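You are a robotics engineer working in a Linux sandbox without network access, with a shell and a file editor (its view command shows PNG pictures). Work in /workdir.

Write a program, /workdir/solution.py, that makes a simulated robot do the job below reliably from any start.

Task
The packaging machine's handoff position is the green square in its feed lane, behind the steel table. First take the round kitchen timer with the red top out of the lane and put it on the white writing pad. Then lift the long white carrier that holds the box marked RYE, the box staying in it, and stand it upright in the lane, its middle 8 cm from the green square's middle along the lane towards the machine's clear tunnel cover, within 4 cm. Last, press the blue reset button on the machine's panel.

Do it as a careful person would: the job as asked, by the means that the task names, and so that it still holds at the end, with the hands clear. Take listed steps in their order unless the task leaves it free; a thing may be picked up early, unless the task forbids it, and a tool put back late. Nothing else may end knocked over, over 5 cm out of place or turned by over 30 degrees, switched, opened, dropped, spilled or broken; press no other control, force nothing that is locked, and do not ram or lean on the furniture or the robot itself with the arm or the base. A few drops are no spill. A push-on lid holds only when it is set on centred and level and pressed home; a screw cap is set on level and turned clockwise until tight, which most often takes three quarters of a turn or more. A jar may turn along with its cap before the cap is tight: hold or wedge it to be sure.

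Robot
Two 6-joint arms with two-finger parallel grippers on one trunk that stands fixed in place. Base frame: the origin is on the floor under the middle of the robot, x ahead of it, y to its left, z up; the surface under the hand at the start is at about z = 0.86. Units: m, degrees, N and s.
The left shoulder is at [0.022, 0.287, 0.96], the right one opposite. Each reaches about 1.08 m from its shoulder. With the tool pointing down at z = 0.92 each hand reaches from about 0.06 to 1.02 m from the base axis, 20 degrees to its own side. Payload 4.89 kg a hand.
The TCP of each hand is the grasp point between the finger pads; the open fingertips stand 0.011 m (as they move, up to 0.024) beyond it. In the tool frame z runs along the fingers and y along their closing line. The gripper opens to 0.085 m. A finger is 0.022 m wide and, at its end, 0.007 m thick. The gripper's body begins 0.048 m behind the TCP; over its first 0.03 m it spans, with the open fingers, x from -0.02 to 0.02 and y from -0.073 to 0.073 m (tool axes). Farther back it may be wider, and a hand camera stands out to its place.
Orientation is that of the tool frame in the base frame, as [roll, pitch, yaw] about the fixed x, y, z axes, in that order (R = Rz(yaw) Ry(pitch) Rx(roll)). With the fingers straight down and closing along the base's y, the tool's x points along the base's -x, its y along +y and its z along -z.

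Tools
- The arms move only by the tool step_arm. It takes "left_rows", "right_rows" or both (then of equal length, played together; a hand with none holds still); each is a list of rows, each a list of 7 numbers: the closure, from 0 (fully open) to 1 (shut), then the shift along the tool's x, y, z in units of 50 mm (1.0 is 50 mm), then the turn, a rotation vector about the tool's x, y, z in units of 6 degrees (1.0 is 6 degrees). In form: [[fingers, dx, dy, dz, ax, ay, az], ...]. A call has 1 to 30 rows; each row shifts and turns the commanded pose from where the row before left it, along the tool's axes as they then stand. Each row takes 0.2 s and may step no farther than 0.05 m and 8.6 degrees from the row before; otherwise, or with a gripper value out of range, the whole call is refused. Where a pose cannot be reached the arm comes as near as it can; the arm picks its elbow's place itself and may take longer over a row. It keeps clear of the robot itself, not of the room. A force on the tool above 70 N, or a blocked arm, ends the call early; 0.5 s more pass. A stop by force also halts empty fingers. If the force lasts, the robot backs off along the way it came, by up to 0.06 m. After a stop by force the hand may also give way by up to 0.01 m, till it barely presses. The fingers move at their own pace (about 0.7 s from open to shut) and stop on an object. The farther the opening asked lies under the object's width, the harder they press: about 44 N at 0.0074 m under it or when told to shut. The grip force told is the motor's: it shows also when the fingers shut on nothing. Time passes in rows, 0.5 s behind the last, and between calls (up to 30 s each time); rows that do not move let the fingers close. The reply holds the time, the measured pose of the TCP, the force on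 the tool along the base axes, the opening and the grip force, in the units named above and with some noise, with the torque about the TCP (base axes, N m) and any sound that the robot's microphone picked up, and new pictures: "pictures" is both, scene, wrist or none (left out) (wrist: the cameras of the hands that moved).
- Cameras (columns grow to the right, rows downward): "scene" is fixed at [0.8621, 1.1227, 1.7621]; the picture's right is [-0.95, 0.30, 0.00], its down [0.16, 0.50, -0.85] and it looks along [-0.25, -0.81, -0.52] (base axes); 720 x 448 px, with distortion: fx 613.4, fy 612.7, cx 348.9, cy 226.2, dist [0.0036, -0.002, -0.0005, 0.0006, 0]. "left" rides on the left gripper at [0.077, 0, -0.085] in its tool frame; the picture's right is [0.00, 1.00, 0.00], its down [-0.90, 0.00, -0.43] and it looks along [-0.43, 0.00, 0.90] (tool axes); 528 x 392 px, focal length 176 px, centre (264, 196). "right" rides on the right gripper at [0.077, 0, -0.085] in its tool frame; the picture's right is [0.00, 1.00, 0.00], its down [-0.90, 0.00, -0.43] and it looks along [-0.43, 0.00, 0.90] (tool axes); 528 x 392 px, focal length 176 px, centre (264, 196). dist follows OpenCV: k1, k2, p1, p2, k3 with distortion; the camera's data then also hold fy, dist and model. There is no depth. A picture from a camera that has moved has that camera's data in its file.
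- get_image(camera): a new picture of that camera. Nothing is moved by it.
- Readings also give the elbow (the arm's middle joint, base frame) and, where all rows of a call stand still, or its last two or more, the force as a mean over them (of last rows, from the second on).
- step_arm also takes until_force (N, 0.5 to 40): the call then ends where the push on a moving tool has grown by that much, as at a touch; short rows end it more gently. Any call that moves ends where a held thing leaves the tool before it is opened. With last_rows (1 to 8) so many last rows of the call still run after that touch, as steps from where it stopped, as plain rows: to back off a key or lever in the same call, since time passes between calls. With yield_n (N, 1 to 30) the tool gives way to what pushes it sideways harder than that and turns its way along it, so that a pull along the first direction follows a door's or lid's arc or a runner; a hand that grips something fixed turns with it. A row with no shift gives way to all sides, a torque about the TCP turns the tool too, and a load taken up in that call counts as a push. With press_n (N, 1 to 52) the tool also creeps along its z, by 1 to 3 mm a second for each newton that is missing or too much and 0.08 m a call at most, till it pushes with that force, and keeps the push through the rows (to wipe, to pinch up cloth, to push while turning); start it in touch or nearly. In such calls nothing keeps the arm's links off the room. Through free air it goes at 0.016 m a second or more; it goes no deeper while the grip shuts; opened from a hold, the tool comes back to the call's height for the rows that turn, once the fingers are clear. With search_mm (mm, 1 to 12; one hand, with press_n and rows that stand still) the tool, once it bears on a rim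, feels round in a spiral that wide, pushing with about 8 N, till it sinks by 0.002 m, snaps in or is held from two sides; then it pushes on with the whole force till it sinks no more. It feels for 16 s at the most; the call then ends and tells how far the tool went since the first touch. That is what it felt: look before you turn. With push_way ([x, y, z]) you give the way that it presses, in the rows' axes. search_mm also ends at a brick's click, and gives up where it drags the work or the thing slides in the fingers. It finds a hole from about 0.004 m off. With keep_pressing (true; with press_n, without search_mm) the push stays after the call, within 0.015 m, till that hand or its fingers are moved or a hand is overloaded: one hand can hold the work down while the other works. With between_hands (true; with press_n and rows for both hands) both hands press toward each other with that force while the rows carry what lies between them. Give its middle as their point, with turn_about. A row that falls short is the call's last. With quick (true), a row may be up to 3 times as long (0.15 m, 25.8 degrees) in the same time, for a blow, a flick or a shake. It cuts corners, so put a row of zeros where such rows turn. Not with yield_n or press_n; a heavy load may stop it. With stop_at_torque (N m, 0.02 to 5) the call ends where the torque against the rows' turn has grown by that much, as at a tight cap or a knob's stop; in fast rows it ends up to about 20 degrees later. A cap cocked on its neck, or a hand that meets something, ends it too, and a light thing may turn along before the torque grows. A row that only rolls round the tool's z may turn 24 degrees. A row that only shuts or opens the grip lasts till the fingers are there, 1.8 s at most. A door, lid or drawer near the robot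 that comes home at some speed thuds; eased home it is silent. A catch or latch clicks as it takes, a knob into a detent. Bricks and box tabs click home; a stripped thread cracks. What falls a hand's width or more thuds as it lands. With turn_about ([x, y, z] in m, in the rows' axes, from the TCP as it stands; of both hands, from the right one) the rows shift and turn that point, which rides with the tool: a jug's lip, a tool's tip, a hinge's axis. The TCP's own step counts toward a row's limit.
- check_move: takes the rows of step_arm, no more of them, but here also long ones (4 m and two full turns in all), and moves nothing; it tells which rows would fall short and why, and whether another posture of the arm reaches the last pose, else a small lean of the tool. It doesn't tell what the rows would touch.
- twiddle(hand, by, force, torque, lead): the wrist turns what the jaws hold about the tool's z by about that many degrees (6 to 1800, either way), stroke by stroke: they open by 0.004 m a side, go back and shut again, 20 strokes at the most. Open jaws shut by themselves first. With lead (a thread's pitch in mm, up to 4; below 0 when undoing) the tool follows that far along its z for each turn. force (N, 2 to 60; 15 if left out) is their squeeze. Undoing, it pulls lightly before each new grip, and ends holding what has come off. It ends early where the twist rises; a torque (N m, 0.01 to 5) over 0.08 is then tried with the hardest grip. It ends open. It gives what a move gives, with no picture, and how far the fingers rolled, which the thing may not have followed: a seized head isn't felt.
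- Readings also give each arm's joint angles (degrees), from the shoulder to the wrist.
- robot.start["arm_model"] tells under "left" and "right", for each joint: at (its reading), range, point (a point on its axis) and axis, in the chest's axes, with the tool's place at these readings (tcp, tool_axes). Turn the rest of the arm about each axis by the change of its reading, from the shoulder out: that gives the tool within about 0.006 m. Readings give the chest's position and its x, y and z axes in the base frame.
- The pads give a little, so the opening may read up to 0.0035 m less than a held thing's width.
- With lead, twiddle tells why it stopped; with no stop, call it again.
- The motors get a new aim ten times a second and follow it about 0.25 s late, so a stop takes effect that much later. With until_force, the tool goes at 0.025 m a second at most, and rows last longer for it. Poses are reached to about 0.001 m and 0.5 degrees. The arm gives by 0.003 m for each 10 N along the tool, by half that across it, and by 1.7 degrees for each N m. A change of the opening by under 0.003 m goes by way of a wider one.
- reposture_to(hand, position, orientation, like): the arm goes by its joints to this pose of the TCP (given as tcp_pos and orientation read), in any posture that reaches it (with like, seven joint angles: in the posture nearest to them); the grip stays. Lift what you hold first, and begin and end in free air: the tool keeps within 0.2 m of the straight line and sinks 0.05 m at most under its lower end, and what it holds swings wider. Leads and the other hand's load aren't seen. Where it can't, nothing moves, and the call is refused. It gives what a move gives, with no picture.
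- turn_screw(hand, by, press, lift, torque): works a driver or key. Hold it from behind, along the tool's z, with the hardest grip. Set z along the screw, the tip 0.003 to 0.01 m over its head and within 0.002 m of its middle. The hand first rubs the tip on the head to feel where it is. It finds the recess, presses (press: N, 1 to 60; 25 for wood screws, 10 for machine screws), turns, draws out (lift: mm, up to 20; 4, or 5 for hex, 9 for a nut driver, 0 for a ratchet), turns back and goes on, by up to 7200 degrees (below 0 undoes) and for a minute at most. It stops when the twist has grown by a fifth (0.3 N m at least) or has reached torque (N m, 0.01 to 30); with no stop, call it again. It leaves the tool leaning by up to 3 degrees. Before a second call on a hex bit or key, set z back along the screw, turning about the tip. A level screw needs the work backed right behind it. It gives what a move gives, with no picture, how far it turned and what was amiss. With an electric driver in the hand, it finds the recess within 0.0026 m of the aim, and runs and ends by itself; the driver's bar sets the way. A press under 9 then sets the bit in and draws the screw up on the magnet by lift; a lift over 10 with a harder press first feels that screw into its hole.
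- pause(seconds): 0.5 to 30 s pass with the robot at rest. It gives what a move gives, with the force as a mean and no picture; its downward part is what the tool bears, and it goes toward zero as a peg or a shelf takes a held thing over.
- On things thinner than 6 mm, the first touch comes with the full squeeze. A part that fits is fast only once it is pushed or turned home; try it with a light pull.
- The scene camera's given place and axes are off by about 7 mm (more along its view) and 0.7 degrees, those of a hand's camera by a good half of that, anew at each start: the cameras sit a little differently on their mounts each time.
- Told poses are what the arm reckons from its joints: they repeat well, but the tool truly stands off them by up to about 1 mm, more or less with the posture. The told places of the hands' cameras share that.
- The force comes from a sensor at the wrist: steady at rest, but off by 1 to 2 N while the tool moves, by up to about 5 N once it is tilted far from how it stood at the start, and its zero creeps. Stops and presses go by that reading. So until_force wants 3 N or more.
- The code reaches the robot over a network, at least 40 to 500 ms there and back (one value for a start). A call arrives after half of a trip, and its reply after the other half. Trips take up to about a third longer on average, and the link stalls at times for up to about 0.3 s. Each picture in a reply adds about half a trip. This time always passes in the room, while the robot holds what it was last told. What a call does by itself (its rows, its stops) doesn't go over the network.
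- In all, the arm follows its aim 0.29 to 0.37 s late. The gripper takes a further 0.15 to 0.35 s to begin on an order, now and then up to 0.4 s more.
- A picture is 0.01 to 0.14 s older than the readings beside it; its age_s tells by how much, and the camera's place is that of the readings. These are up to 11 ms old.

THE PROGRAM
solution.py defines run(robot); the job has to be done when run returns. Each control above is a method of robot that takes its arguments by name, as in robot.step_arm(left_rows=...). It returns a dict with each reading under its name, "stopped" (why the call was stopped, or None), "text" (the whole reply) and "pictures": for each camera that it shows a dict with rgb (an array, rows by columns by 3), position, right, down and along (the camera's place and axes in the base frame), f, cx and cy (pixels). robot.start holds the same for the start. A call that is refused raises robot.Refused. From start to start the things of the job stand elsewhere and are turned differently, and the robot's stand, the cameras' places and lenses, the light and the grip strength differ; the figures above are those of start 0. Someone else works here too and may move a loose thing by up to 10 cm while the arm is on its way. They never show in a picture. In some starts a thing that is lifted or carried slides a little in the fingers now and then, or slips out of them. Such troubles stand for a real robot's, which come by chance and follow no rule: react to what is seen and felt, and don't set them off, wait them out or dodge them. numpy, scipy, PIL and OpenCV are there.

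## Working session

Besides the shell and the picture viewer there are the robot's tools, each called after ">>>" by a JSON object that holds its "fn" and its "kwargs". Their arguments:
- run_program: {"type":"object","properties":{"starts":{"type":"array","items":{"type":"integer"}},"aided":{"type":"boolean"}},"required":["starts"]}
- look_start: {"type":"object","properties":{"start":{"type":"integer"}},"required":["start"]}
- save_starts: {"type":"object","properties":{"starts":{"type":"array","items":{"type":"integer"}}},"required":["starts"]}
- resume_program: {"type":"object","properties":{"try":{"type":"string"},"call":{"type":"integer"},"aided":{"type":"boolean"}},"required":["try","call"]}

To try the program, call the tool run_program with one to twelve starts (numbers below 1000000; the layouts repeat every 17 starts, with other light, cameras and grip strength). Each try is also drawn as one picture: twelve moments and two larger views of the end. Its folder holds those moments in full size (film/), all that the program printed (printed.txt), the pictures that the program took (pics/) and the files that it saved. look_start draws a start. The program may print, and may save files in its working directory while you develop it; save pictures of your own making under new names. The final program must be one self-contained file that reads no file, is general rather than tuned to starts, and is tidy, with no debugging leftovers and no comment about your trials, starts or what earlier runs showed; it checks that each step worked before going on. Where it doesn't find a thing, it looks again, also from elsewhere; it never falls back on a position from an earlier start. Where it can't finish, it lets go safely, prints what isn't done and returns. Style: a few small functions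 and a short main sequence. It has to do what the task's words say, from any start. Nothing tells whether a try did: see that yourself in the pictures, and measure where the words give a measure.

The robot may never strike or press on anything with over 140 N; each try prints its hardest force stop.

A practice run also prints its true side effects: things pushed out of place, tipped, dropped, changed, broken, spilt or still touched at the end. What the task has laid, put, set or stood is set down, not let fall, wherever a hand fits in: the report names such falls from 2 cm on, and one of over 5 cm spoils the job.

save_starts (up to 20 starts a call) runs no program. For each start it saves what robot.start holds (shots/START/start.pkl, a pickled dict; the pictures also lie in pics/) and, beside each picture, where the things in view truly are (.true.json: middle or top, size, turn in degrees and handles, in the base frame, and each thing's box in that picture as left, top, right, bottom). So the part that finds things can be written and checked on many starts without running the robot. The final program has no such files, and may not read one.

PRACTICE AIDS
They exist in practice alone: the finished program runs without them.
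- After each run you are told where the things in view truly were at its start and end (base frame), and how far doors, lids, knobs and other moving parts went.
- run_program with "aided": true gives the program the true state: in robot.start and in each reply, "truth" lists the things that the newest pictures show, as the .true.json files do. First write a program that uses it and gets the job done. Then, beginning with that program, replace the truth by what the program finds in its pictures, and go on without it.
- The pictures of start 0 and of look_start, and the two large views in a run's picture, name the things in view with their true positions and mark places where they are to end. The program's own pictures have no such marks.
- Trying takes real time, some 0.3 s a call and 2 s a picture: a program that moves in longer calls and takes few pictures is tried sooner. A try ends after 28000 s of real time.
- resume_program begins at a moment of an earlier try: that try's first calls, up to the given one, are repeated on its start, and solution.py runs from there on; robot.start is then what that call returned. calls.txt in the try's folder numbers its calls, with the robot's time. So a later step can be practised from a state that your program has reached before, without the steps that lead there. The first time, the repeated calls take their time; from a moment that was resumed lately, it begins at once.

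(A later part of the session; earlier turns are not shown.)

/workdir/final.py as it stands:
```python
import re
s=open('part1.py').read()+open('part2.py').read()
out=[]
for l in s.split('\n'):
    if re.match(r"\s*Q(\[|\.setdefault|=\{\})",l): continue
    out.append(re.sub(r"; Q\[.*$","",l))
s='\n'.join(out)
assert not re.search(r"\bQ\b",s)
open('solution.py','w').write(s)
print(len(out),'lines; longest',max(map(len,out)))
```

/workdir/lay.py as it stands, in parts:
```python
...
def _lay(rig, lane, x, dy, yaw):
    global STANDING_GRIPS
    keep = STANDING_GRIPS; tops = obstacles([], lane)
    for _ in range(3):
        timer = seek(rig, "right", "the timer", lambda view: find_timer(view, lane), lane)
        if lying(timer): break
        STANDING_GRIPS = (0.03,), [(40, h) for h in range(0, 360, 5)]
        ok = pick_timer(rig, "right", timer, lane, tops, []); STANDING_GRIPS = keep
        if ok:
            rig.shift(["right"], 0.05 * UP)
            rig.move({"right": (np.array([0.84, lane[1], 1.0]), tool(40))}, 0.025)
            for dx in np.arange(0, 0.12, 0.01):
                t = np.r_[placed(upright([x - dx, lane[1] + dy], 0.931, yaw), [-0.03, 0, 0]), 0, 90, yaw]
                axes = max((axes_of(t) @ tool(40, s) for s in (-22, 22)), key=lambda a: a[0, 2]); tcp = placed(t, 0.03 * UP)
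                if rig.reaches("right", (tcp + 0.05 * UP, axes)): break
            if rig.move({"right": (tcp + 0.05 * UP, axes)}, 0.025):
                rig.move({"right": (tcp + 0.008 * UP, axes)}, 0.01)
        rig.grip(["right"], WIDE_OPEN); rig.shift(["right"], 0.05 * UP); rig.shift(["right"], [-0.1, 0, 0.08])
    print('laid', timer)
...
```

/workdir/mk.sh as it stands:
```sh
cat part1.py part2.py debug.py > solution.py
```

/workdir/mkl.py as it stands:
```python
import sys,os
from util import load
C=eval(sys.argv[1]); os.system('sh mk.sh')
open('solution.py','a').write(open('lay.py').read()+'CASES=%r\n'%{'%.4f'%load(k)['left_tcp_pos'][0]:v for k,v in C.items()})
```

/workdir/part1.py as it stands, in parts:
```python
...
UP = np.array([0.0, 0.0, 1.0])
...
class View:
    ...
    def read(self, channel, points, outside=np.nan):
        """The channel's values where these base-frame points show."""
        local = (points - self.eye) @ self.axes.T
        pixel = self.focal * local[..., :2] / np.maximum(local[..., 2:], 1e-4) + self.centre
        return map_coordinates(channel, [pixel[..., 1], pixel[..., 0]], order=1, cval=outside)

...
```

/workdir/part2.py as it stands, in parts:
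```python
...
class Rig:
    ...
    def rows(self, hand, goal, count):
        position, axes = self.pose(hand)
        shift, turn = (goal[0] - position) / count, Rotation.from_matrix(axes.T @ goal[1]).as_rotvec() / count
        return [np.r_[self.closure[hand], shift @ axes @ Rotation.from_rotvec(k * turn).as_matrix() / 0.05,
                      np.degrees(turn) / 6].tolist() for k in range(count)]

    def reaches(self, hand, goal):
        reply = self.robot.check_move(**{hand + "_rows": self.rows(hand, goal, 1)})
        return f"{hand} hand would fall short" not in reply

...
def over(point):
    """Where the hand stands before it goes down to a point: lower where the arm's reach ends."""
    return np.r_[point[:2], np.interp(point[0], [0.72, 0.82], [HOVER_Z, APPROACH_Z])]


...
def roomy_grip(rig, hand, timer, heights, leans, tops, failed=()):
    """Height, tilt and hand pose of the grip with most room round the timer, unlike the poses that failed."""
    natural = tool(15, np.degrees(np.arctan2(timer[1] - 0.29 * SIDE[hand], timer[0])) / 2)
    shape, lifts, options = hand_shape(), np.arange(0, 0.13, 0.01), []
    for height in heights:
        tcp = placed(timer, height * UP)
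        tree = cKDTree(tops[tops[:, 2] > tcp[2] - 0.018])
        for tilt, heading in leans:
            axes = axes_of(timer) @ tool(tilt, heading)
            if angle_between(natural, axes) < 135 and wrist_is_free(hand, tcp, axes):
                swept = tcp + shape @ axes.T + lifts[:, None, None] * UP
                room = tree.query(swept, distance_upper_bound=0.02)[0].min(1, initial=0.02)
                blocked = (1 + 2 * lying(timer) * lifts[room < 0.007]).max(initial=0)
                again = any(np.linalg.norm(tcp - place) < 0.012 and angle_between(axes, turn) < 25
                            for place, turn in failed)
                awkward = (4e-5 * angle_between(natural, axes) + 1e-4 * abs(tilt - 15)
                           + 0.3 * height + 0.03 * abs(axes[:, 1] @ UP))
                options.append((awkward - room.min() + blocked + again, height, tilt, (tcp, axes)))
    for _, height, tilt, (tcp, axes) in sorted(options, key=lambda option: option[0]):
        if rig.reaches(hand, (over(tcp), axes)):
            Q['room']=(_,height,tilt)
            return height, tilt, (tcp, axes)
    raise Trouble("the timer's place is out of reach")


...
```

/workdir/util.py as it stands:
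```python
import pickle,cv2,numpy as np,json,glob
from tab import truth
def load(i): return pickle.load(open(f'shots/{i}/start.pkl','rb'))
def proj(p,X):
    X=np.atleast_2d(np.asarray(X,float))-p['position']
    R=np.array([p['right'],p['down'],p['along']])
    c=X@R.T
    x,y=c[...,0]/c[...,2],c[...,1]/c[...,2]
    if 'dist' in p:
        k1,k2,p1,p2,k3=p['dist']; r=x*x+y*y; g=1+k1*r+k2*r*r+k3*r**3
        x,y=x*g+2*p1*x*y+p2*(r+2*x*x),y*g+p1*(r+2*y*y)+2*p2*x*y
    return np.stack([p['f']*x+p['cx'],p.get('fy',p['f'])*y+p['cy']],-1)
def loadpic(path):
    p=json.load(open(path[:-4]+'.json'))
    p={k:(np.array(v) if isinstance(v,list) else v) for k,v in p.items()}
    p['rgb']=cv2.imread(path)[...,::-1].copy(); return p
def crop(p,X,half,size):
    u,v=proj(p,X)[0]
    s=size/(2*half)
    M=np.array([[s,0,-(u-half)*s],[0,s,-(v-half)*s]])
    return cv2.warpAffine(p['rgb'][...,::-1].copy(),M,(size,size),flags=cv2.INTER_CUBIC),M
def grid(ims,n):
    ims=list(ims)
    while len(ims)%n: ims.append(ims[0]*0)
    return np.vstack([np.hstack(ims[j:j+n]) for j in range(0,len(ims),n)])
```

```bash
cd /workdir && python3 final.py; python3 - <<'E'
import re,numpy as np
for s in (0,1,4,6,25,9):
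    L=open(f'runs/036_start{s}/log.txt').read().split('\n')
    F=[(np.linalg.norm(eval(m.group(1))),l[:8]) for l in L for m in [re.search(r' F (\[[^\]]*\])',l)] if m]
    print('==',s,'max force',max(F))
    for l in L:
        if re.search(r'roomy|timer_is_at|left the tool|thud|out of reach|find_timer None|blocked',l): print('    ',l.strip()[:110])
E
```

```text
794 lines; longest 116
== 0 max force (np.float64(19.548913013259842), '40 68.2 ')
     roomy_grip  {'room': [-0.007, 0.03, 40.0]}
     timer_is_at  {'at': [1.115, 1.229, 1.092, 1.054, 1.019, 0.811, 0.855, 0.585, 0.745]}
     roomy_grip  {'room': [1.021, 0.03, 55.0]}
     ! right hand out of reach, approached as far as the arm can: row 5 (row 5: the arm would meet the other arm; s
     roomy_grip  {'room': [-0.003, 0.033, 40.0]}
== 1 max force (np.float64(16.32452143249535), '40 63.7 ')
     roomy_grip  {'room': [-0.007, 0.03, 40.0]}
     timer_is_at  {'at': [1.041, 0.968, 1.026, 1.091, 1.13, 1.155, 1.041, 0.902, 0.79]}
     roomy_grip  {'room': [1.018, 0.03, 55.0]}
     roomy_grip  {'room': [-0.003, 0.032, 40.0]}
== 4 max force (np.float64(17.445629825259964), '40 59.9 ')
     roomy_grip  {'room': [-0.007, 0.03, 40.0]}
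     timer_is_at  {'at': [0.965, 1.033, 0.974, 1.034, 0.932, 1.076, 0.952, 0.947, 0.637]}
     roomy_grip  {'room': [1.022, 0.03, 55.0]}
     ! stopped in row 15 (right hand): the held thing left the tool; the commanded pose is now the measured one
     roomy_grip  {'room': [-0.014, 0.021, 15.0]}
     timer_is_at  {'at': [0.987, 1.002, 0.885, 0.947, 1.022, 1.052, 1.104, 0.957, 0.86]}
     ! heard: thud
     ! stopped in row 10 (right hand): the held thing left the tool; the commanded pose is now the measured one
     roomy_grip  {'room': [-0.008, 0.021, -25.0]}
     timer_is_at  {'at': [0.805, 0.593, 0.667, 0.964, 1.135, 1.192, 1.196, 1.246, 1.188]}
     ! heard: thud
     ! stopped in row 3 (right hand): the held thing left the tool; the commanded pose is now the measured one
     find_timer None {'timer': [[0.104, 0.184, 0.058, 0.447]]}
     find_timer None {'timer': [[0.102, 0.553, 0.13, 0.001], [0.096, 0.168, 0.034, 0.469]]}
     roomy_grip  {'room': [1.02, 0.03, 70.0]}
     roomy_grip  {'room': [-0.007, 0.029, 40.0]}
== 6 max force (np.float64(16.26560788903999), '40 62.2 ')
     roomy_grip  {'room': [-0.007, 0.03, 40.0]}
     timer_is_at  {'at': [0.754, 0.764, 1.02, 1.034, 0.964, 0.873, 0.997, 0.886, 0.923]}
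     roomy_grip  {'room': [1.025, 0.03, 90.0]}
     roomy_grip  {'room': [-0.006, 0.03, 40.0]}
== 25 max force (np.float64(11.11035552986492), '97 152.7')
     roomy_grip  {'room': [-0.007, 0.03, 40.0]}
     timer_is_at  {'at': [0.694, 0.814, 0.817, 0.947, 0.966, 0.926, 0.964, 0.854, 0.743]}
     ! right hand out of reach, approached as far as the arm can: row 17 (row 17: joint 3 at its end (1 is at the s
     ! right hand out of reach, approached as far as the arm can: row 2 (row 2: joint 3 at its end (1 is at the sho
     ! right hand out of reach, approached as far as the arm can: row 6 (row 6: joint 3 at its end (1 is at the sho
     ! right hand out of reach, approached as far as the arm can: row 1 (row 1: joint 3 at its end (1 is at the sho
     ! right hand out of reach, approached as far as the arm can: row 2 (row 2: joint 3 at its end (1 is at the sho
     roomy_grip  {'room': [0.006, 0.03, 55.0]}
     roomy_grip  {'room': [-0.007, 0.031, 40.0]}
     ! right hand out of reach, approached as far as the arm can: row 10 (row 10: the arm would meet the other arm;
     ! right hand out of reach, approached as far as the arm can: row 1 (row 1: the arm would meet the other arm; s
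     ! right hand out of reach, approached as far as the arm can: row 1 (row 1: the arm would meet the other arm; s
     ! right hand out of reach, approached as far as the arm can: row 1 (row 1: the arm would meet the other arm; s
     ! right hand out of reach, approached as far as the arm can: row 1 (row 1: the arm would meet the other arm; s
     ! right hand out of reach, approached as far as the arm can: row 1 (row 1: the arm would meet the other arm; s
     ! right hand out of reach, approached as far as the arm can: row 1 (row 1: the arm would meet the other arm; s
     ! right hand out of reach, approached as far as the arm can: row 1 (row 1: the arm would meet the other arm; s
     ! right hand out of reach, approached as far as the arm can: row 1 (row 1: the arm would meet the other arm; s
     ! right hand out of reach, approached as far as the arm can: row 1 (row 1: the arm would meet the other arm; s
     ! right hand out of reach, approached as far as the arm can: row 1 (row 1: the arm would meet the other arm; s
     ! right hand out of reach, approached as far as the arm can: row 1 (row 1: the arm would meet the other arm; s
     ! right hand out of reach, approached as far as the arm can: row 1 (row 1: the arm would meet the other arm; s
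     ! right hand out of reach, approached as far as the arm can: row 1 (row 1: the arm would meet the other arm; s
     ! right hand out of reach, approached as far as the arm can: row 1 (row 1: the arm would meet the other arm; s
     ! right hand out of reach, approached as far as the arm can: row 1 (row 1: the arm would meet the other arm; s
     ! right hand out of reach, approached as far as the arm can: row 1 (row 1: the arm would meet the other arm; s
     ! right hand out of reach, approached as far as the arm can: row 1 (row 1: the arm would meet the other arm; s
     ! right hand out of reach, approached as far as the arm can: row 1 (row 1: the arm would meet the other arm; s
     ! right hand out of reach, approached as far as the arm can: row 1 (row 1: the arm would meet the other arm; s
     ! right hand out of reach, approached as far as the arm can: row 6 (row 6: the arm would meet the other arm; s
     ! right hand out of reach, approached as far as the arm can: row 1 (row 1: the arm would meet the other arm; s
     roomy_grip  {'room': [-0.014, 0.021, 15.0]}
     timer_is_at  {'at': [1.128, 1.115, 1.088, 1.158, 1.154, 1.08, 0.862, 1.051, 1.076]}
     roomy_grip  {'room': [-0.013, 0.024, 15.0]}
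== 9 max force (np.float64(18.234308322500198), '40 62.7 ')
     roomy_grip  {'room': [-0.007, 0.03, 40.0]}
     timer_is_at  {'at': [1.075, 1.051, 1.113, 1.246, 1.155, 1.243, 1.274, 0.663, 0.862]}
     roomy_grip  {'room': [1.021, 0.03, 70.0]}
     roomy_grip  {'room': [-0.006, 0.032, 40.0]}
```

```bash
cd /workdir && grep -v "^    find_lane\|get_image" runs/036_start25/log.txt | sed -n 52,150p | cut -c1-170; echo; grep -B3 -A12 "other arm" runs/036_start0/log.txt | cut -c1-170; grep -l "other arm" runs/*/log.txt
```

```text
         TRUE kitchen timer [0.852, -0.083, 1.032] 12.0 20
45 71.3 r [0.7403, -0.0604, 1.0444] [-180   35 -160] F [0.3, 0.5, -1.7] M [-0.07, 0.06, -0.07] w 0.0612 31.6
         TRUE kitchen timer [0.736, -0.062, 1.031] 12.0 20
46 74.4 r [0.6782, 0.1865, 1.0434] [-180   35 -160] F [0.1, 0.1, -1.3] M [-0.04, 0.06, -0.04] w 0.0612 31.7
         TRUE kitchen timer [0.674, 0.185, 1.03] 12.0 20
47 76.9 r [0.5078, 0.2476, 1.0454] [-180   35 -160] F [0.2, -1.0, -1.3] M [0.08, 0.07, 0.06] w 0.0612 31.7
         TRUE kitchen timer [0.504, 0.246, 1.032] 12.0 20
48 78.9 r [0.3688, 0.2284, 1.08] [-180   35 -160] F [-0.1, 0.5, -2.1] M [-0.07, -0.01, -0.07] w 0.0612 31.6
         TRUE kitchen timer [0.365, 0.227, 1.067] 11.0 20
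    find_pad [  0.3681   0.2288   0.868    0.       0.     307.3008] {'pad': [1.74, 1.29, 0.51, 0.48]} ERR [1.1 1.8]
    roomy_grip  {'room': [-0.007, 0.031, 40.0]} 
51 81.5 r [0.3685, 0.2294, 1.05] [180  40 172] F [-1.1, -0.3, -1.7] M [0.01, -0.08, 0.01] w 0.0612 31.0
         TRUE kitchen timer [0.365, 0.23, 1.036] -15.0 15
52 83.1 r [0.3673, 0.2287, 0.9685] [180  40 172] F [-1.1, -0.6, -1.1] M [0.05, -0.03, 0.03] w 0.0612 31.9
         TRUE kitchen timer [0.364, 0.229, 0.955] -15.0 15
53 86.0 r [0.3674, 0.2294, 0.9341] [180  40 172] F [-0.9, -0.3, -0.8] M [0.01, 0.02, 0.01] w 0.0612 31.2
     ! right hand out of reach, approached as far as the arm can: row 10 (row 10: the arm would meet the other arm; s
         TRUE kitchen timer [0.364, 0.23, 0.921] -15.0 15
54 87.1 r [0.3674, 0.2294, 0.9342] [180  40 172] F [-0.8, -0.5, -0.8] M [0.03, 0.01, 0.03] w 0.0612 31.3
     ! right hand out of reach, approached as far as the arm can: row 1 (row 1: the arm would meet the other arm; sho
55 88.2 r [0.3674, 0.2294, 0.9342] [180  40 172] F [-0.7, -0.6, -0.9] M [0.05, 0.02, 0.04] w 0.0612 31.0
     ! right hand out of reach, approached as far as the arm can: row 1 (row 1: the arm would meet the other arm; sho
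56 89.2 r [0.3674, 0.2294, 0.9342] [180  40 172] F [-1.0, -0.3, -1.1] M [0.02, -0.03, 0.02] w 0.0612 31.9
     ! right hand out of reach, approached as far as the arm can: row 1 (row 1: the arm would meet the other arm; sho
57 90.3 r [0.3674, 0.2294, 0.9342] [180  40 172] F [-0.8, -0.5, -1.0] M [0.04, 0.01, 0.03] w 0.0612 31.7
     ! right hand out of reach, approached as far as the arm can: row 1 (row 1: the arm would meet the other arm; sho
58 91.4 r [0.3674, 0.2294, 0.9342] [180  40 172] F [-0.8, -0.7, -1.0] M [0.07, 0.01, 0.05] w 0.0612 31.9
     ! right hand out of reach, approached as far as the arm can: row 1 (row 1: the arm would meet the other arm; sho
59 92.4 r [0.3675, 0.2294, 0.9342] [180  40 172] F [-0.8, -0.6, -1.0] M [0.05, 0.01, 0.03] w 0.0612 31.8
     ! right hand out of reach, approached as far as the arm can: row 1 (row 1: the arm would meet the other arm; sho
60 93.5 r [0.3675, 0.2294, 0.9342] [180  40 172] F [-0.8, -0.4, -1.2] M [0.03, -0.01, 0.02] w 0.0612 31.6
     ! right hand out of reach, approached as far as the arm can: row 1 (row 1: the arm would meet the other arm; sho
61 94.6 r [0.3675, 0.2294, 0.9342] [180  40 172] F [-0.7, -0.3, -1.2] M [0.03, -0.01, 0.01] w 0.0612 31.6
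     ! right hand out of reach, approached as far as the arm can: row 1 (row 1: the arm would meet the other arm; sho
62 95.7 r [0.3675, 0.2294, 0.9342] [180  40 172] F [-0.9, -0.5, -1.2] M [0.04, -0.03, 0.04] w 0.0612 31.4
     ! right hand out of reach, approached as far as the arm can: row 1 (row 1: the arm would meet the other arm; sho
63 96.7 r [0.3675, 0.2294, 0.9342] [180  40 172] F [-0.8, -0.4, -1.2] M [0.02, -0.03, 0.02] w 0.0612 32.1
     ! right hand out of reach, approached as far as the arm can: row 1 (row 1: the arm would meet the other arm; sho
64 97.8 r [0.3675, 0.2294, 0.9342] [180  40 172] F [-0.6, -0.4, -1.5] M [0.03, -0.02, 0.03] w 0.0612 31.7
     ! right hand out of reach, approached as far as the arm can: row 1 (row 1: the arm would meet the other arm; sho
65 98.9 r [0.3675, 0.2294, 0.9342] [180  40 172] F [-0.6, -0.3, -1.5] M [0.01, -0.02, 0.02] w 0.0612 31.3
     ! right hand out of reach, approached as far as the arm can: row 1 (row 1: the arm would meet the other arm; sho
66 99.9 r [0.3675, 0.2294, 0.9342] [180  40 172] F [-0.8, -0.1, -1.4] M [0.0, -0.03, 0.01] w 0.0612 31.2
     ! right hand out of reach, approached as far as the arm can: row 1 (row 1: the arm would meet the other arm; sho
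67 101.0 r [0.3675, 0.2294, 0.9342] [180  40 172] F [-0.7, -0.3, -1.6] M [0.01, -0.03, 0.02] w 0.0612 30.8
     ! right hand out of reach, approached as far as the arm can: row 1 (row 1: the arm would meet the other arm; sho
68 102.1 r [0.3675, 0.2294, 0.9342] [180  40 172] F [-1.1, -0.3, -1.4] M [0.01, -0.07, 0.03] w 0.0612 31.6
     ! right hand out of reach, approached as far as the arm can: row 1 (row 1: the arm would meet the other arm; sho
69 103.2 r [0.3675, 0.2294, 0.9342] [180  40 172] F [-1.1, 0.2, -1.6] M [-0.06, -0.09, -0.02] w 0.0612 31.6
     ! right hand out of reach, approached as far as the arm can: row 1 (row 1: the arm would meet the other arm; sho
70 104.2 r [0.3675, 0.2294, 0.9342] [180  40 172] F [-0.9, 0.0, -1.5] M [-0.02, -0.06, -0.01] w 0.0612 31.8
     ! right hand out of reach, approached as far as the arm can: row 1 (row 1: the arm would meet the other arm; sho
71 105.3 r [0.3675, 0.2294, 0.9342] [180  40 172] F [-1.3, 0.0, -1.5] M [-0.02, -0.1, 0.0] w 0.0612 31.6
     ! right hand out of reach, approached as far as the arm can: row 1 (row 1: the arm would meet the other arm; sho
72 106.4 r [0.3675, 0.2294, 0.9342] [180  40 172] F [-1.3, 0.3, -1.5] M [-0.05, -0.1, -0.02] w 0.0612 31.5
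     ! right hand out of reach, approached as far as the arm can: row 1 (row 1: the arm would meet the other arm; sho
73 108.5 r [0.3674, 0.2287, 0.9344] [180  40 172] F [-0.6, -0.5, 0.3] M [0.05, -0.01, 0.03] w 0.0851 0.2
         TRUE kitchen timer [0.36, 0.229, 0.885] -14.0 0
74 110.5 r [0.3673, 0.2289, 1.0752] [180  40 172] F [-0.4, -0.3, 0.6] M [0.01, 0.05, 0.0] w 0.0851 0.0
     ! right hand out of reach, approached as far as the arm can: row 6 (row 6: the arm would meet the other arm; sho
75 111.6 r [0.3671, 0.229, 1.0757] [180  40 172] F [-0.3, -0.2, 0.8] M [0.02, 0.07, 0.01] w 0.0851 0.0
     ! right hand out of reach, approached as far as the arm can: row 1 (row 1: the arm would meet the other arm; sho
    find_timer [0.3635 0.2298 0.864  0.     0.     0.    ] {'timer': [[0.228, -0.074, 0.306, 0.0], [0.767, 0.0, 0.0, 0.0]]} ERR [3.5 0.8]
77 117.3 r [0.4535, -0.5488, 1.2245] [-180    0 -180] F [-0.3, 0.3, 0.5] M [-0.05, -0.03, 0.01] w 0.0851 0.1
78 120.1 l [0.3233, 0.2302, 1.1604] [-180    8 -180] F [0.1, -0.1, -0.3] M [0.0, 0.03, 0.01] w 0.0851 0.0
80 122.4 l [0.4138, 0.2299, 1.0495] [180  15 180] F [0.7, -1.2, -0.2] M [0.14, 0.11, 0.05] w 0.0851 0.0
    find_timer [0.3608 0.2284 0.864  0.     0.     0.    ] {'timer': [[0.162, -0.052, 0.083, 0.0], [0.839, 0.0, 0.0, 0.001]]} ERR [ 0.8 -0.6]
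    roomy_grip  {'room': [-0.014, 0.021, 15.0]} 
83 125.3 l [0.3612, 0.2284, 1.0495] [180  15 175] F [0.3, -0.7, -0.3] M [0.09, 0.09, 0.04] w 0.0851 0.1
84 132.2 l [0.3606, 0.2282, 0.901] [180  15 175] F [0.3, -1.0, -0.1] M [0.12, 0.08, 0.03] w 0.0851 0.0
85 133.7 l [0.3605, 0.2284, 0.8861] [-180   15  175] F [0.2, -0.7, -0.2] M [0.09, 0.04, 0.03] w 0.0851 0.1
    timer_is_at  {'at': [1.128, 1.115, 1.088, 1.158, 1.154, 1.08, 0.862, 1.051, 1.076]} 
87 136.6 l [0.3612, 0.228, 0.8884] [-180   15  175] F [-1.5, 0.4, 5.3] M [0.02, 0.07, -0.02] w 0.0631 30.6
         TRUE writing pad [0.368, 0.222, 0.864] -53.0 0
88 138.9 l [0.3599, 0.2277, 1.0478] [-180   15  175] F [0.0, 0.0, -2.6] M [-0.02, 0.0, -0.02] w 0.0631 30.7
         TRUE kitchen timer [0.36, 0.228, 1.044] -14.0 0
89 140.3 l [0.361, 0.2277, 1.0383] [-180   15  160] F [0.5, -0.5, -2.3] M [0.02, 0.08, 0.02] w 0.0631 30.8
         TRUE kitchen timer [0.361, 0.228, 1.035] -29.0 0
90 141.4 l [0.3621, 0.2284, 1.0388] [180  15 160] F [0.0, -0.6, -1.9] M [0.05, 0.01, 0.04] w 0.0631 30.2
91 142.7 l [0.3681, 0.2286, 1.0797] [-180   15  160] F [0.0, -0.5, -2.6] M [0.03, 0.0, 0.01] w 0.0627 30.2
         TRUE kitchen timer [0.368, 0.229, 1.076] -29.0 0
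    find_pad [  0.3689   0.222    0.868    0.       0.     307.0129] {'pad': [2.21, 1.54]} ERR [0.9 0. ]
    roomy_grip  {'room': [-0.013, 0.024, 15.0]} 
94 144.9 l [0.3692, 0.2215, 1.0493] [180  15 177] F [0.3, -0.5, -1.4] M [0.07, 0.11, 0.01] w 0.0627 30.0
         TRUE kitchen timer [0.369, 0.221, 1.046] -12.0 1
95 146.6 l [0.3689, 0.2222, 0.9626] [-180   15  177] F [-0.1, -0.3, -2.0] M [0.03, -0.01, 0.01] w 0.0627 29.9
         TRUE kitchen timer [0.369, 0.222, 0.959] -12.0 0
96 151.6 l [0.3696, 0.2223, 0.8894] [-180   15  177] F [1.0, -0.6, 0.2] M [0.02, 0.07, -0.01] w 0.0627 29.6
     ! stopped in row 22 (left hand): the force on the tool changed by as much as was asked; the commanded pose now l
         TRUE kitchen timer [0.37, 0.222, 0.885] -12.0 0
97 152.7 l [0.3695, 0.2221, 0.8893] [-180   15  177] F [0.2, 2.6, 10.8] M [0.1, 0.16, 0.01] w 0.0627 29.4
98 155.4 l [0.3694, 0.222, 0.8894] [-180   15  177] F [0.1, 0.0, -0.5] M [0.0, 0.03, -0.01] w 0.0851 0.1
99 157.9 l [0.3686, 0.2217, 1.0742] [-180   15  177] F [0.3, -0.3, -0.5] M [0.03, 0.06, 0.01] w 0.0851 0.1
100 158.9 l [0.3687, 0.2217, 1.0802] [-180   15  177] F [0.3, -0.5, -0.2] M [0.05, 0.06, 0.0] w 0.0851 0.0
101 160.4 l [0.329, 0.222, 1.1598] [-180    8 -180] F [0.0, -0.4, -0.9] M [0.06, 0.02, 0.0] w 0.0851 0.1
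    find_timer [0.3717 0.2219 0.864  0.     0.     0.    ] {'timer': [[0.848, 0.0, 0.0, 0.0]]} ERR [ 1.7 -0.1]
103 161.9 l [0.3319, 0.2227, 1.1601] [180   8 180] F [-0.4, -0.3, -0.7] M [0.03, -0.05, 0.0] w 0.0851 0.1
    find_pad [  0.3674   0.222    0.868    0.       0.     307.1512] {'pad': [1.98, 1.3]} ERR [-0.6  0. ]
105 163.9 l [0.3318, 0.2227, 1.1601] [180   8 180] F [0.2, -0.3, -0.4] M [0.03, 0.04, 0.02] w 0.0851 0.2

45 82.9 r [0.3368, 0.094, 1.0475] [-180   35 -160] F [0.7, -0.6, -0.4] M [0.07, 0.18, 0.06] w 0.0615 43.5
         TRUE kitchen timer [0.342, 0.095, 1.029] -97.0 20
46 84.8 r [0.2905, 0.1903, 1.0737] [ 180   35 -160] F [0.5, -0.7, -1.3] M [0.12, 0.07, 0.06] w 0.0615 43.4
     ! right hand out of reach, approached as far as the arm can: row 5 (row 5: the arm would meet the other arm; sho
         TRUE kitchen timer [0.296, 0.192, 1.056] -97.0 20
47 get_image {'camera': 'right'}
    find_pad [0.2805 0.2147 0.868  0.     0.     8.5559] {'pad': [2.04, 1.6, 1.02, 0.55]} ERR [ 0.5 -0.3]
48 check right hand would fall short: row 1 (row 1: the arm would meet the other arm; short by 0.035 m and 18.0 degrees; no clear posture r
49 check right hand would fall short: row 1 (row 1: the arm would meet the other arm; short by 0.035 m and 22.0 degrees; no clear posture r
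50 check right hand would fall short: row 1 (row 1: the arm would meet the other arm; short by 0.035 m and 27.0 degrees; no clear posture r
51 check right hand would fall short: row 1 (row 1: the arm would meet the other arm; short by 0.035 m and 32.0 degrees; no clear posture r
52 check right hand would fall short: row 1 (row 1: the arm would meet the other arm; short by 0.035 m and 36.0 degrees; no clear posture r
53 check right hand would fall short: row 1 (row 1: the arm would meet the other arm; short by 0.035 m and 41.0 degrees; no clear posture r
54 check right hand would fall short: row 1 (row 1: the arm would meet the other arm; short by 0.035 m and 47.0 degrees; no clear posture r
55 check right hand would fall short: row 1 (row 1: the arm would meet the other arm; short by 0.035 m and 52.0 degrees; no clear posture r
56 check right hand would fall short: row 1 (row 1: the arm would meet the other arm; short by 0.035 m and 56.0 degrees; no clear posture r
57 check right hand would fall short: row 1 (row 1: the arm would meet the other arm; short by 0.035 m and 62.0 degrees; no clear posture r
58 check right hand would fall short: row 1 (row 1: the arm would meet the other arm; short by 0.035 m and 66.0 degrees; no clear posture r
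59 check right hand would fall short: row 1 (row 1: the arm would meet the other arm; short by 0.035 m and 72.0 degrees; no clear posture r
60 check right hand would fall short: row 1 (row 1: the arm would meet the other arm; short by 0.035 m and 76.0 degrees; no clear posture r
61 check right hand would fall short: row 1 (row 1: the arm would meet the other arm; short by 0.035 m and 81.0 degrees; no clear posture r
62 check right hand would fall short: row 1 (row 1: the arm would meet the other arm; short by 0.035 m and 87.0 degrees; no clear posture r
63 check right hand would fall short: row 1 (row 1: the arm would meet the other arm; short by 0.035 m and 91.0 degrees; no clear posture r
64 check right hand would fall short: row 1 (row 1: the arm would meet the other arm; short by 0.035 m and 96.0 degrees; no clear posture r
    roomy_grip  {'room': [-0.003, 0.033, 40.0]} 
66 94.9 r [0.28, 0.2141, 1.0496] [180  40 -41] F [0.3, 0.3, -0.6] M [-0.13, -0.05, 0.01] w 0.0615 43.4
         TRUE kitchen timer [0.275, 0.218, 1.032] 21.0 15
67 96.6 r [0.2805, 0.2145, 0.9712] [-180   40  -41] F [0.1, 0.4, -1.1] M [-0.12, -0.02, 0.02] w 0.0615 43.1
         TRUE kitchen timer [0.276, 0.219, 0.953] 21.0 15
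68 101.1 r [0.2814, 0.2145, 0.9095] [-180   40  -41] F [0.5, 0.4, 1.6] M [-0.1, 0.01, 0.0] w 0.0615 43.7
     ! stopped in row 19 (right hand): the force on the tool changed by as much as was asked; the commanded pose now 
         TRUE kitchen timer [0.277, 0.219, 0.892] 21.0 15
69 102.2 r [0.2817, 0.2142, 0.9091] [-180   41  -41] F [-0.9, -0.4, 10.5] M [0.02, 0.3, 0.1] w 0.0615 43.3
70 105.0 r [0.2819, 0.2141, 0.9091] [-180   41  -41] F [0.2, 0.5, 1.1] M [-0.16, -0.03, 0.04] w 0.0853 0.1
         TRUE kitchen timer [0.278, 0.219, 0.885] 22.0 0
71 107.3 r [0.28, 0.2156, 1.0758] [180  40 -41] F [0.0, 0.2, 0.6] M [-0.08, -0.01, -0.02] w 0.0853 0.1
runs/036_start0/log.txt
runs/036_start1/log.txt
runs/036_start25/log.txt
```

View /workdir/runs/036_start25/film.png

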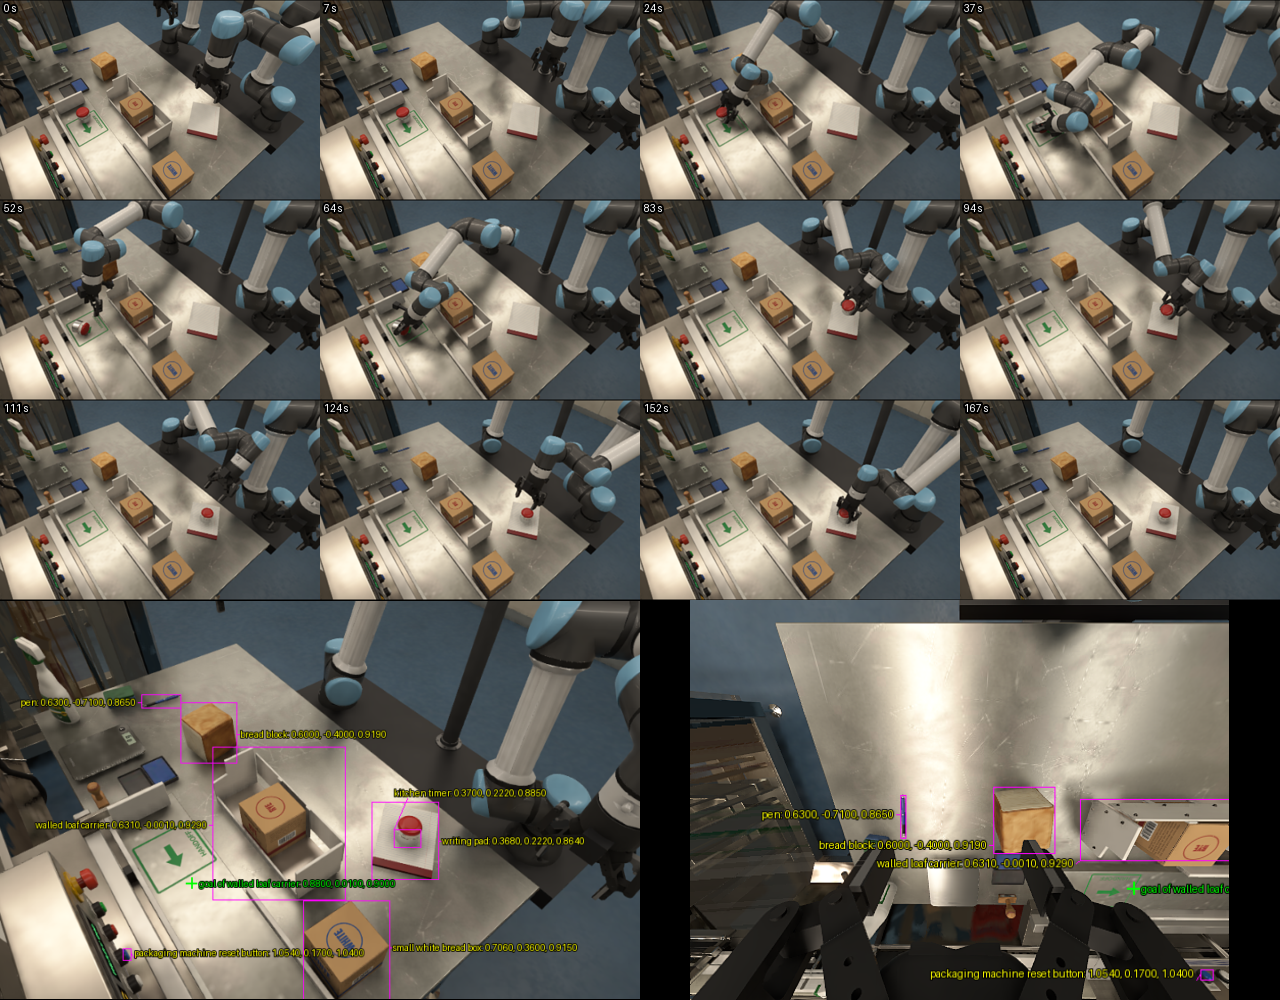

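```bash
cd /workdir && python3 - <<'E'
s=open('part2.py').read()
old='''    def reaches(self, hand, goal):
        reply = self.robot.check_move(**{hand + "_rows": self.rows(hand, goal, 1)})
'''
new='''    def reaches(self, hand, goal, down_to):
        """Whether the hand gets to the goal, and from there straight down to a height."""
        descent = np.r_[self.closure[hand], (down_to - goal[0][2]) * UP @ goal[1] / 0.05, 0, 0, 0].tolist()
        reply = self.robot.check_move(**{hand + "_rows": self.rows(hand, goal, 1) + [descent]})
'''
assert old in s
s=s.replace(old,new)
old="if rig.reaches(hand, (over(tcp), axes)):"
assert old in s
s=s.replace(old,"if rig.reaches(hand, (over(tcp), axes), tcp[2] - 0.01):")
open('part2.py','w').write(s)
s=open('lay.py').read().replace('(tcp + 0.05 * UP, axes)): break','(tcp + 0.05 * UP, axes), tcp[2]): break')
open('lay.py','w').write(s)
E
grep -n -A5 "def reaches" part2.py
python3 mkl.py "{25:(0.92,0.0,100),17:(0.93,0.0,260),12:(0.93,0.02,75),7:(0.9,0.0,200)}"
```

```text
59:    def reaches(self, hand, goal, down_to):
60-        """Whether the hand gets to the goal, and from there straight down to a height."""
61-        descent = np.r_[self.closure[hand], (down_to - goal[0][2]) * UP @ goal[1] / 0.05, 0, 0, 0].tolist()
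62-        reply = self.robot.check_move(**{hand + "_rows": self.rows(hand, goal, 1) + [descent]})
63-        return f"{hand} hand would fall short" not in reply
64-
```

>>> {"fn": "run_program", "kwargs": {"starts": [25,17,12,7], "aided": true}}

```text
start 25: the program ran to its end; ended at 111 s after 72 calls; force stops 0; side effects: none; picture: runs/037_start25/film.png
truly, at the start (base frame, m): kitchen timer middle [0.864, -0.125, 0.917], turned -47.0 degrees; writing pad middle [0.367, 0.227, 0.864], turned -53.0 degrees; walled loaf carrier middle [0.631, -0.001, 0.929], turned 0.0 degrees; packaging machine handoff position top [0.88, -0.07, 0.9], turned -90.0 degrees; packaging machine reset button middle [1.054, 0.17, 1.04], slid to -0.0 (shut 0.0, open 0.004); small white bread box middle [0.706, 0.36, 0.915], turned -92.0 degrees; small rye bread box middle [0.636, 0.0, 0.92], turned -90.0 degrees
truly, at the end (base frame, m): kitchen timer middle [0.352, 0.242, 0.885], turned -54.0 degrees; writing pad middle [0.367, 0.227, 0.864], turned -53.0 degrees; walled loaf carrier middle [0.631, -0.001, 0.929], turned 0.0 degrees; packaging machine handoff position top [0.88, -0.07, 0.9], turned -90.0 degrees; packaging machine reset button middle [1.054, 0.17, 1.04], slid to -0.0 (shut 0.0, open 0.004); bread block middle [0.6, -0.4, 0.919]; tunnel guard lid middle [0.753, 0.75, 1.039], turned to -0.0 degrees (shut 0.0, open 195.0); pen middle [0.63, -0.71, 0.865], turned -6.0 degrees; small white bread box middle [0.706, 0.36, 0.915], turned -92.0 degrees; dial middle [0.352, 0.242, 0.916], turned to 0.9 degrees (shut 0.0, open 355.0)
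truly, parts that move: packaging machine reset button slides from 0 (shut) to 4 (open) mm: -0 at the start, -0 to -0 on the way, -0 at the end; tunnel guard lid turns from 0 (shut) to 195 (open) degrees: -0 at the start, -0 to -0 on the way, -0 at the end; tool drawer slides from 0 (shut) to 360 (open) mm: 0 at the start, 0 to 0 on the way, 0 at the end; dial turns from 0 (shut) to 355 (open) degrees: 0 at the start, 0 to 0.9 on the way, 0.9 at the end; feed pusher slides from 0 (shut) to 1280 (open) mm: 0 at the start, 0 to 0 on the way, 0 at the end; packaging machine emergency stop slides from 0 (shut) to 8 (open) mm: 0 at the start, 0 to 0 on the way, 0 at the end; packaging machine start button slides from 0 (shut) to 4 (open) mm: -0 at the start, -0 to -0 on the way, -0 at the end; packaging machine stop button slides from 0 (shut) to 4 (open) mm: -0 at the start, -0 to -0 on the way, -0 at the end
laid [ 0.9172 -0.0969  0.931   0.     90.     97.0272]
Stopped: timer part done. Not done: timer onto the pad, carrier into the lane, reset button.

start 17: the program ran to its end; ended at 105 s after 77 calls; force stops 0; side effects: none; picture: runs/037_start17/film.png
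truly, at the start (base frame, m): kitchen timer middle [0.909, -0.264, 0.917], turned -173.0 degrees; writing pad middle [0.28, 0.215, 0.864], turned 8.0 degrees; walled loaf carrier middle [0.462, -0.151, 0.929], turned 0.0 degrees; packaging machine handoff position top [0.88, -0.22, 0.9], turned -90.0 degrees; packaging machine reset button middle [1.054, 0.02, 1.04], slid to -0.0 (shut 0.0, open 0.004); small rye bread box middle [0.467, -0.15, 0.92], turned -90.0 degrees; small white bread box middle [0.537, 0.21, 0.915], turned -92.0 degrees; bread block middle [0.6, -0.55, 0.919]
truly, at the end (base frame, m): kitchen timer middle [0.275, 0.22, 0.885], turned -11.0 degrees; writing pad middle [0.28, 0.215, 0.864], turned 8.0 degrees; walled loaf carrier middle [0.462, -0.151, 0.929], turned 0.0 degrees; packaging machine handoff position top [0.88, -0.22, 0.9], turned -90.0 degrees; packaging machine reset button middle [1.054, 0.02, 1.04], slid to -0.0 (shut 0.0, open 0.004); bread block middle [0.6, -0.55, 0.919]; tunnel guard lid middle [0.753, 0.6, 1.039], turned to -0.0 degrees (shut 0.0, open 195.0)
truly, parts that move: packaging machine reset button slides from 0 (shut) to 4 (open) mm: -0 at the start, -0 to -0 on the way, -0 at the end; tunnel guard lid turns from 0 (shut) to 195 (open) degrees: -0 at the start, -0 to -0 on the way, -0 at the end; dial turns from 0 (shut) to 355 (open) degrees: 0 at the start, 0 to 6 on the way, 4.7 at the end; packaging machine emergency stop slides from 0 (shut) to 8 (open) mm: 0 at the start, 0 to 0 on the way, 0 at the end; feed pusher slides from 0 (shut) to 1280 (open) mm: 0 at the start, 0 to 0 on the way, 0 at the end; packaging machine start button slides from 0 (shut) to 4 (open) mm: -0 at the start, -0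 to -0 on the way, -0 at the end; packaging machine stop button slides from 0 (shut) to 4 (open) mm: -0 at the start, -0 to -0 on the way, -0 at the end; counter clear button slides from 0 (shut) to 4 (open) mm: -0 at the start, -0 to -0 on the way, -0 at the end
laid [  0.9344  -0.1933   0.931    0.      90.     264.2538]
Stopped: timer part done. Not done: timer onto the pad, carrier into the lane, reset button.

start 12: the program ran to its end; ended at 116 s after 68 calls; force stops 0; side effects: none; picture: runs/037_start12/film.png
truly, at the start (base frame, m): kitchen timer middle [0.827, -0.402, 0.917], turned -40.0 degrees; writing pad middle [0.301, 0.16, 0.864], turned -145.0 degrees; walled loaf carrier middle [0.589, -0.251, 0.929], turned 0.0 degrees; packaging machine handoff position top [0.88, -0.32, 0.9], turned -90.0 degrees; packaging machine reset button middle [1.054, -0.08, 1.04], slid to -0.0 (shut 0.0, open 0.004); small rye bread box middle [0.594, -0.25, 0.92], turned -90.0 degrees; small white bread box middle [0.664, 0.11, 0.915], turned -92.0 degrees; dial middle [0.827, -0.402, 0.948], turned to 0.0 degrees (shut 0.0, open 355.0)
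truly, at the end (base frame, m): kitchen timer middle [0.31, 0.158, 0.885], turned 44.0 degrees; writing pad middle [0.301, 0.16, 0.864], turned -145.0 degrees; walled loaf carrier middle [0.589, -0.251, 0.929], turned 0.0 degrees; packaging machine handoff position top [0.88, -0.32, 0.9], turned -90.0 degrees; packaging machine reset button middle [1.054, -0.08, 1.04], slid to -0.0 (shut 0.0, open 0.004); bread block middle [0.6, -0.65, 0.919]; tunnel guard lid middle [0.753, 0.5, 1.039], turned to -0.0 degrees (shut 0.0, open 195.0); small rye bread box middle [0.594, -0.25, 0.92], turned -90.0 degrees
truly, parts that move: packaging machine reset button slides from 0 (shut) to 4 (open) mm: -0 at the start, -0 to -0 on the way, -0 at the end; dial turns from 0 (shut) to 355 (open) degrees: 0 at the start, 0 to 0.2 on the way, 0 at the end; tunnel guard lid turns from 0 (shut) to 195 (open) degrees: -0 at the start, -0 to -0 on the way, -0 at the end; packaging machine emergency stop slides from 0 (shut) to 8 (open) mm: 0 at the start, 0 to 0 on the way, 0 at the end; feed pusher slides from 0 (shut) to 1280 (open) mm: 0 at the start, 0 to 0 on the way, 0 at the end; packaging machine start button slides from 0 (shut) to 4 (open) mm: -0 at the start, -0 to -0 on the way, -0 at the end; packaging machine stop button slides from 0 (shut) to 4 (open) mm: -0 at the start, -0 to -0 on the way, -0 at the end; counter clear button slides from 0 (shut) to 4 (open) mm: -0 at the start, -0 to -0 on the way, -0 at the end
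laid [ 0.9367 -0.3344  0.931   0.     90.     92.3465]
Stopped: timer part done. Not done: timer onto the pad, carrier into the lane, reset button.

start 7: the program ran to its end; ended at 205 s after 102 calls; force stops 0; side effects: none; picture: runs/037_start7/film.png
truly, at the start (base frame, m): kitchen timer middle [0.847, -0.27, 0.917], turned -120.0 degrees; writing pad middle [0.356, 0.125, 0.864], turned -98.0 degrees; walled loaf carrier middle [0.545, -0.183, 0.929], turned 0.0 degrees; packaging machine handoff position top [0.88, -0.22, 0.9], turned -90.0 degrees; packaging machine reset button middle [1.054, 0.02, 1.04], slid to -0.0 (shut 0.0, open 0.004); small rye bread box middle [0.55, -0.182, 0.92], turned -90.0 degrees; bread block middle [0.6, -0.55, 0.919]; small white bread box middle [0.62, 0.178, 0.915], turned -92.0 degrees; dial middle [0.847, -0.27, 0.948], turned to 0.0 degrees (shut 0.0, open 355.0)
truly, at the end (base frame, m): kitchen timer middle [0.352, 0.123, 0.885], turned 108.0 degrees; writing pad middle [0.356, 0.125, 0.864], turned -98.0 degrees; walled loaf carrier middle [0.545, -0.183, 0.929], turned 0.0 degrees; packaging machine handoff position top [0.88, -0.22, 0.9], turned -90.0 degrees; packaging machine reset button middle [1.054, 0.02, 1.04], slid to -0.0 (shut 0.0, open 0.004); bread block middle [0.6, -0.55, 0.919]; tunnel guard lid middle [0.753, 0.6, 1.039], turned to -0.0 degrees (shut 0.0, open 195.0)
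truly, parts that move: packaging machine reset button slides from 0 (shut) to 4 (open) mm: -0 at the start, -0 to -0 on the way, -0 at the end; dial turns from 0 (shut) to 355 (open) degrees: 0 at the start, 0 to 2 on the way, 0.5 at the end; tunnel guard lid turns from 0 (shut) to 195 (open) degrees: -0 at the start, -0 to -0 on the way, -0 at the end; tool drawer slides from 0 (shut) to 360 (open) mm: 0 at the start, 0 to 0 on the way, 0 at the end; packaging machine emergency stop slides from 0 (shut) to 8 (open) mm: 0 at the start, 0 to 0 on the way, 0 at the end; feed pusher slides from 0 (shut) to 1280 (open) mm: 0 at the start, 0 to 0 on the way, 0 at the end; packaging machine start button slides from 0 (shut) to 4 (open) mm: -0 at the start, -0 to -0 on the way, -0 at the end; packaging machine stop button slides from 0 (shut) to 4 (open) mm: -0 at the start, -0 to -0 on the way, -0 at the end
laid [ 0.8724 -0.2666  0.9     0.      0.      0.    ]
Stopped: timer part done. Not done: timer onto the pad, carrier into the lane, reset button.
```

```bash
cd /workdir && python3 final.py; cat > lg.py <<'E'
import re,sys,glob,numpy as np
for d in sorted(glob.glob(f'runs/{sys.argv[1]}_*')):
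    L=open(d+'/log.txt').read().split('\n')
    F=[(round(float(np.linalg.norm(eval(m.group(1)))),1),l[:8]) for l in L for m in [re.search(r' F (\[[^\]]*\])',l)] if m]
    print('==',d,'max force',max(F),'checks refused',sum(' check ' in l for l in L))
    for l in L:
        if re.search(r'roomy|left the tool|thud|out of reach|find_timer None|blocked',l): print('    ',l.strip()[:110])
E
python3 lg.py 037
```

```text
796 lines; longest 116
== runs/037_start12 max force (19.3, '42 68.9 ') checks refused 2
     roomy_grip  {'room': [-0.007, 0.03, 40.0]}
     ! right hand out of reach, approached as far as the arm can: row 2 (row 2: joint 3 at its end (1 is at the sho
     roomy_grip  {'room': [1.019, 0.03, 55.0]}
     roomy_grip  {'room': [-0.006, 0.035, 40.0]}
     ! right hand out of reach, approached as far as the arm can: row 8 (row 8: the arm would meet the other arm; s
     ! right hand out of reach, approached as far as the arm can: row 1 (row 1: the arm would meet the other arm; s
     ! right hand out of reach, approached as far as the arm can: row 1 (row 1: the arm would meet the other arm; s
     ! right hand out of reach, approached as far as the arm can: row 1 (row 1: the arm would meet the other arm; s
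     ! right hand out of reach, approached as far as the arm can: row 1 (row 1: the arm would meet the other arm; s
     ! right hand out of reach, approached as far as the arm can: row 1 (row 1: the arm would meet the other arm; s
     ! right hand out of reach, approached as far as the arm can: row 1 (row 1: the arm would meet the other arm; s
== runs/037_start17 max force (13.5, '40 59.3 ') checks refused 17
     roomy_grip  {'room': [-0.007, 0.03, 40.0]}
     roomy_grip  {'room': [1.021, 0.03, 55.0]}
     ! right hand out of reach, approached as far as the arm can: row 5 (row 5: the arm would meet the other arm; s
     roomy_grip  {'room': [-0.003, 0.032, 40.0]}
== runs/037_start25 max force (9.3, '60 90.8 ') checks refused 8
     roomy_grip  {'room': [-0.007, 0.03, 40.0]}
     ! right hand out of reach, approached as far as the arm can: row 1 (row 1: joint 3 at its end (1 is at the sho
     ! right hand out of reach, approached as far as the arm can: row 6 (row 6: joint 3 at its end (1 is at the sho
     ! right hand out of reach, approached as far as the arm can: row 1 (row 1: joint 3 at its end (1 is at the sho
     ! right hand out of reach, approached as far as the arm can: row 2 (row 2: joint 3 at its end (1 is at the sho
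     roomy_grip  {'room': [0.016, 0.03, 70.0]}
     roomy_grip  {'room': [-0.006, 0.03, 40.0]}
     ! right hand out of reach, approached as far as the arm can: row 1 (row 1: the arm would meet the other arm; s
     ! right hand out of reach, approached as far as the arm can: row 1 (row 1: the arm would meet the other arm; s
== runs/037_start7 max force (10.6, '94 187.2') checks refused 0
     roomy_grip  {'room': [-0.007, 0.03, 40.0]}
     roomy_grip  {'room': [-0.007, 0.03, 40.0]}
     ! stopped in row 6 (right hand): the held thing left the tool; the commanded pose is now the measured one
     ! stopped in row 5 (right hand): the arm was blocked (forearm on something outside); the commanded pose is now
     roomy_grip  {'room': [-0.007, 0.03, 40.0]}
     ! stopped in row 22 (right hand): the held thing left the tool; the commanded pose is now the measured one
     roomy_grip  {'room': [0.004, 0.03, -70.0]}
     ! stopped in row 4 (right hand): the held thing left the tool; the commanded pose is now the measured one
     roomy_grip  {'room': [-0.001, 0.03, -70.0]}
     roomy_grip  {'room': [-0.002, 0.03, -50.0]}
```

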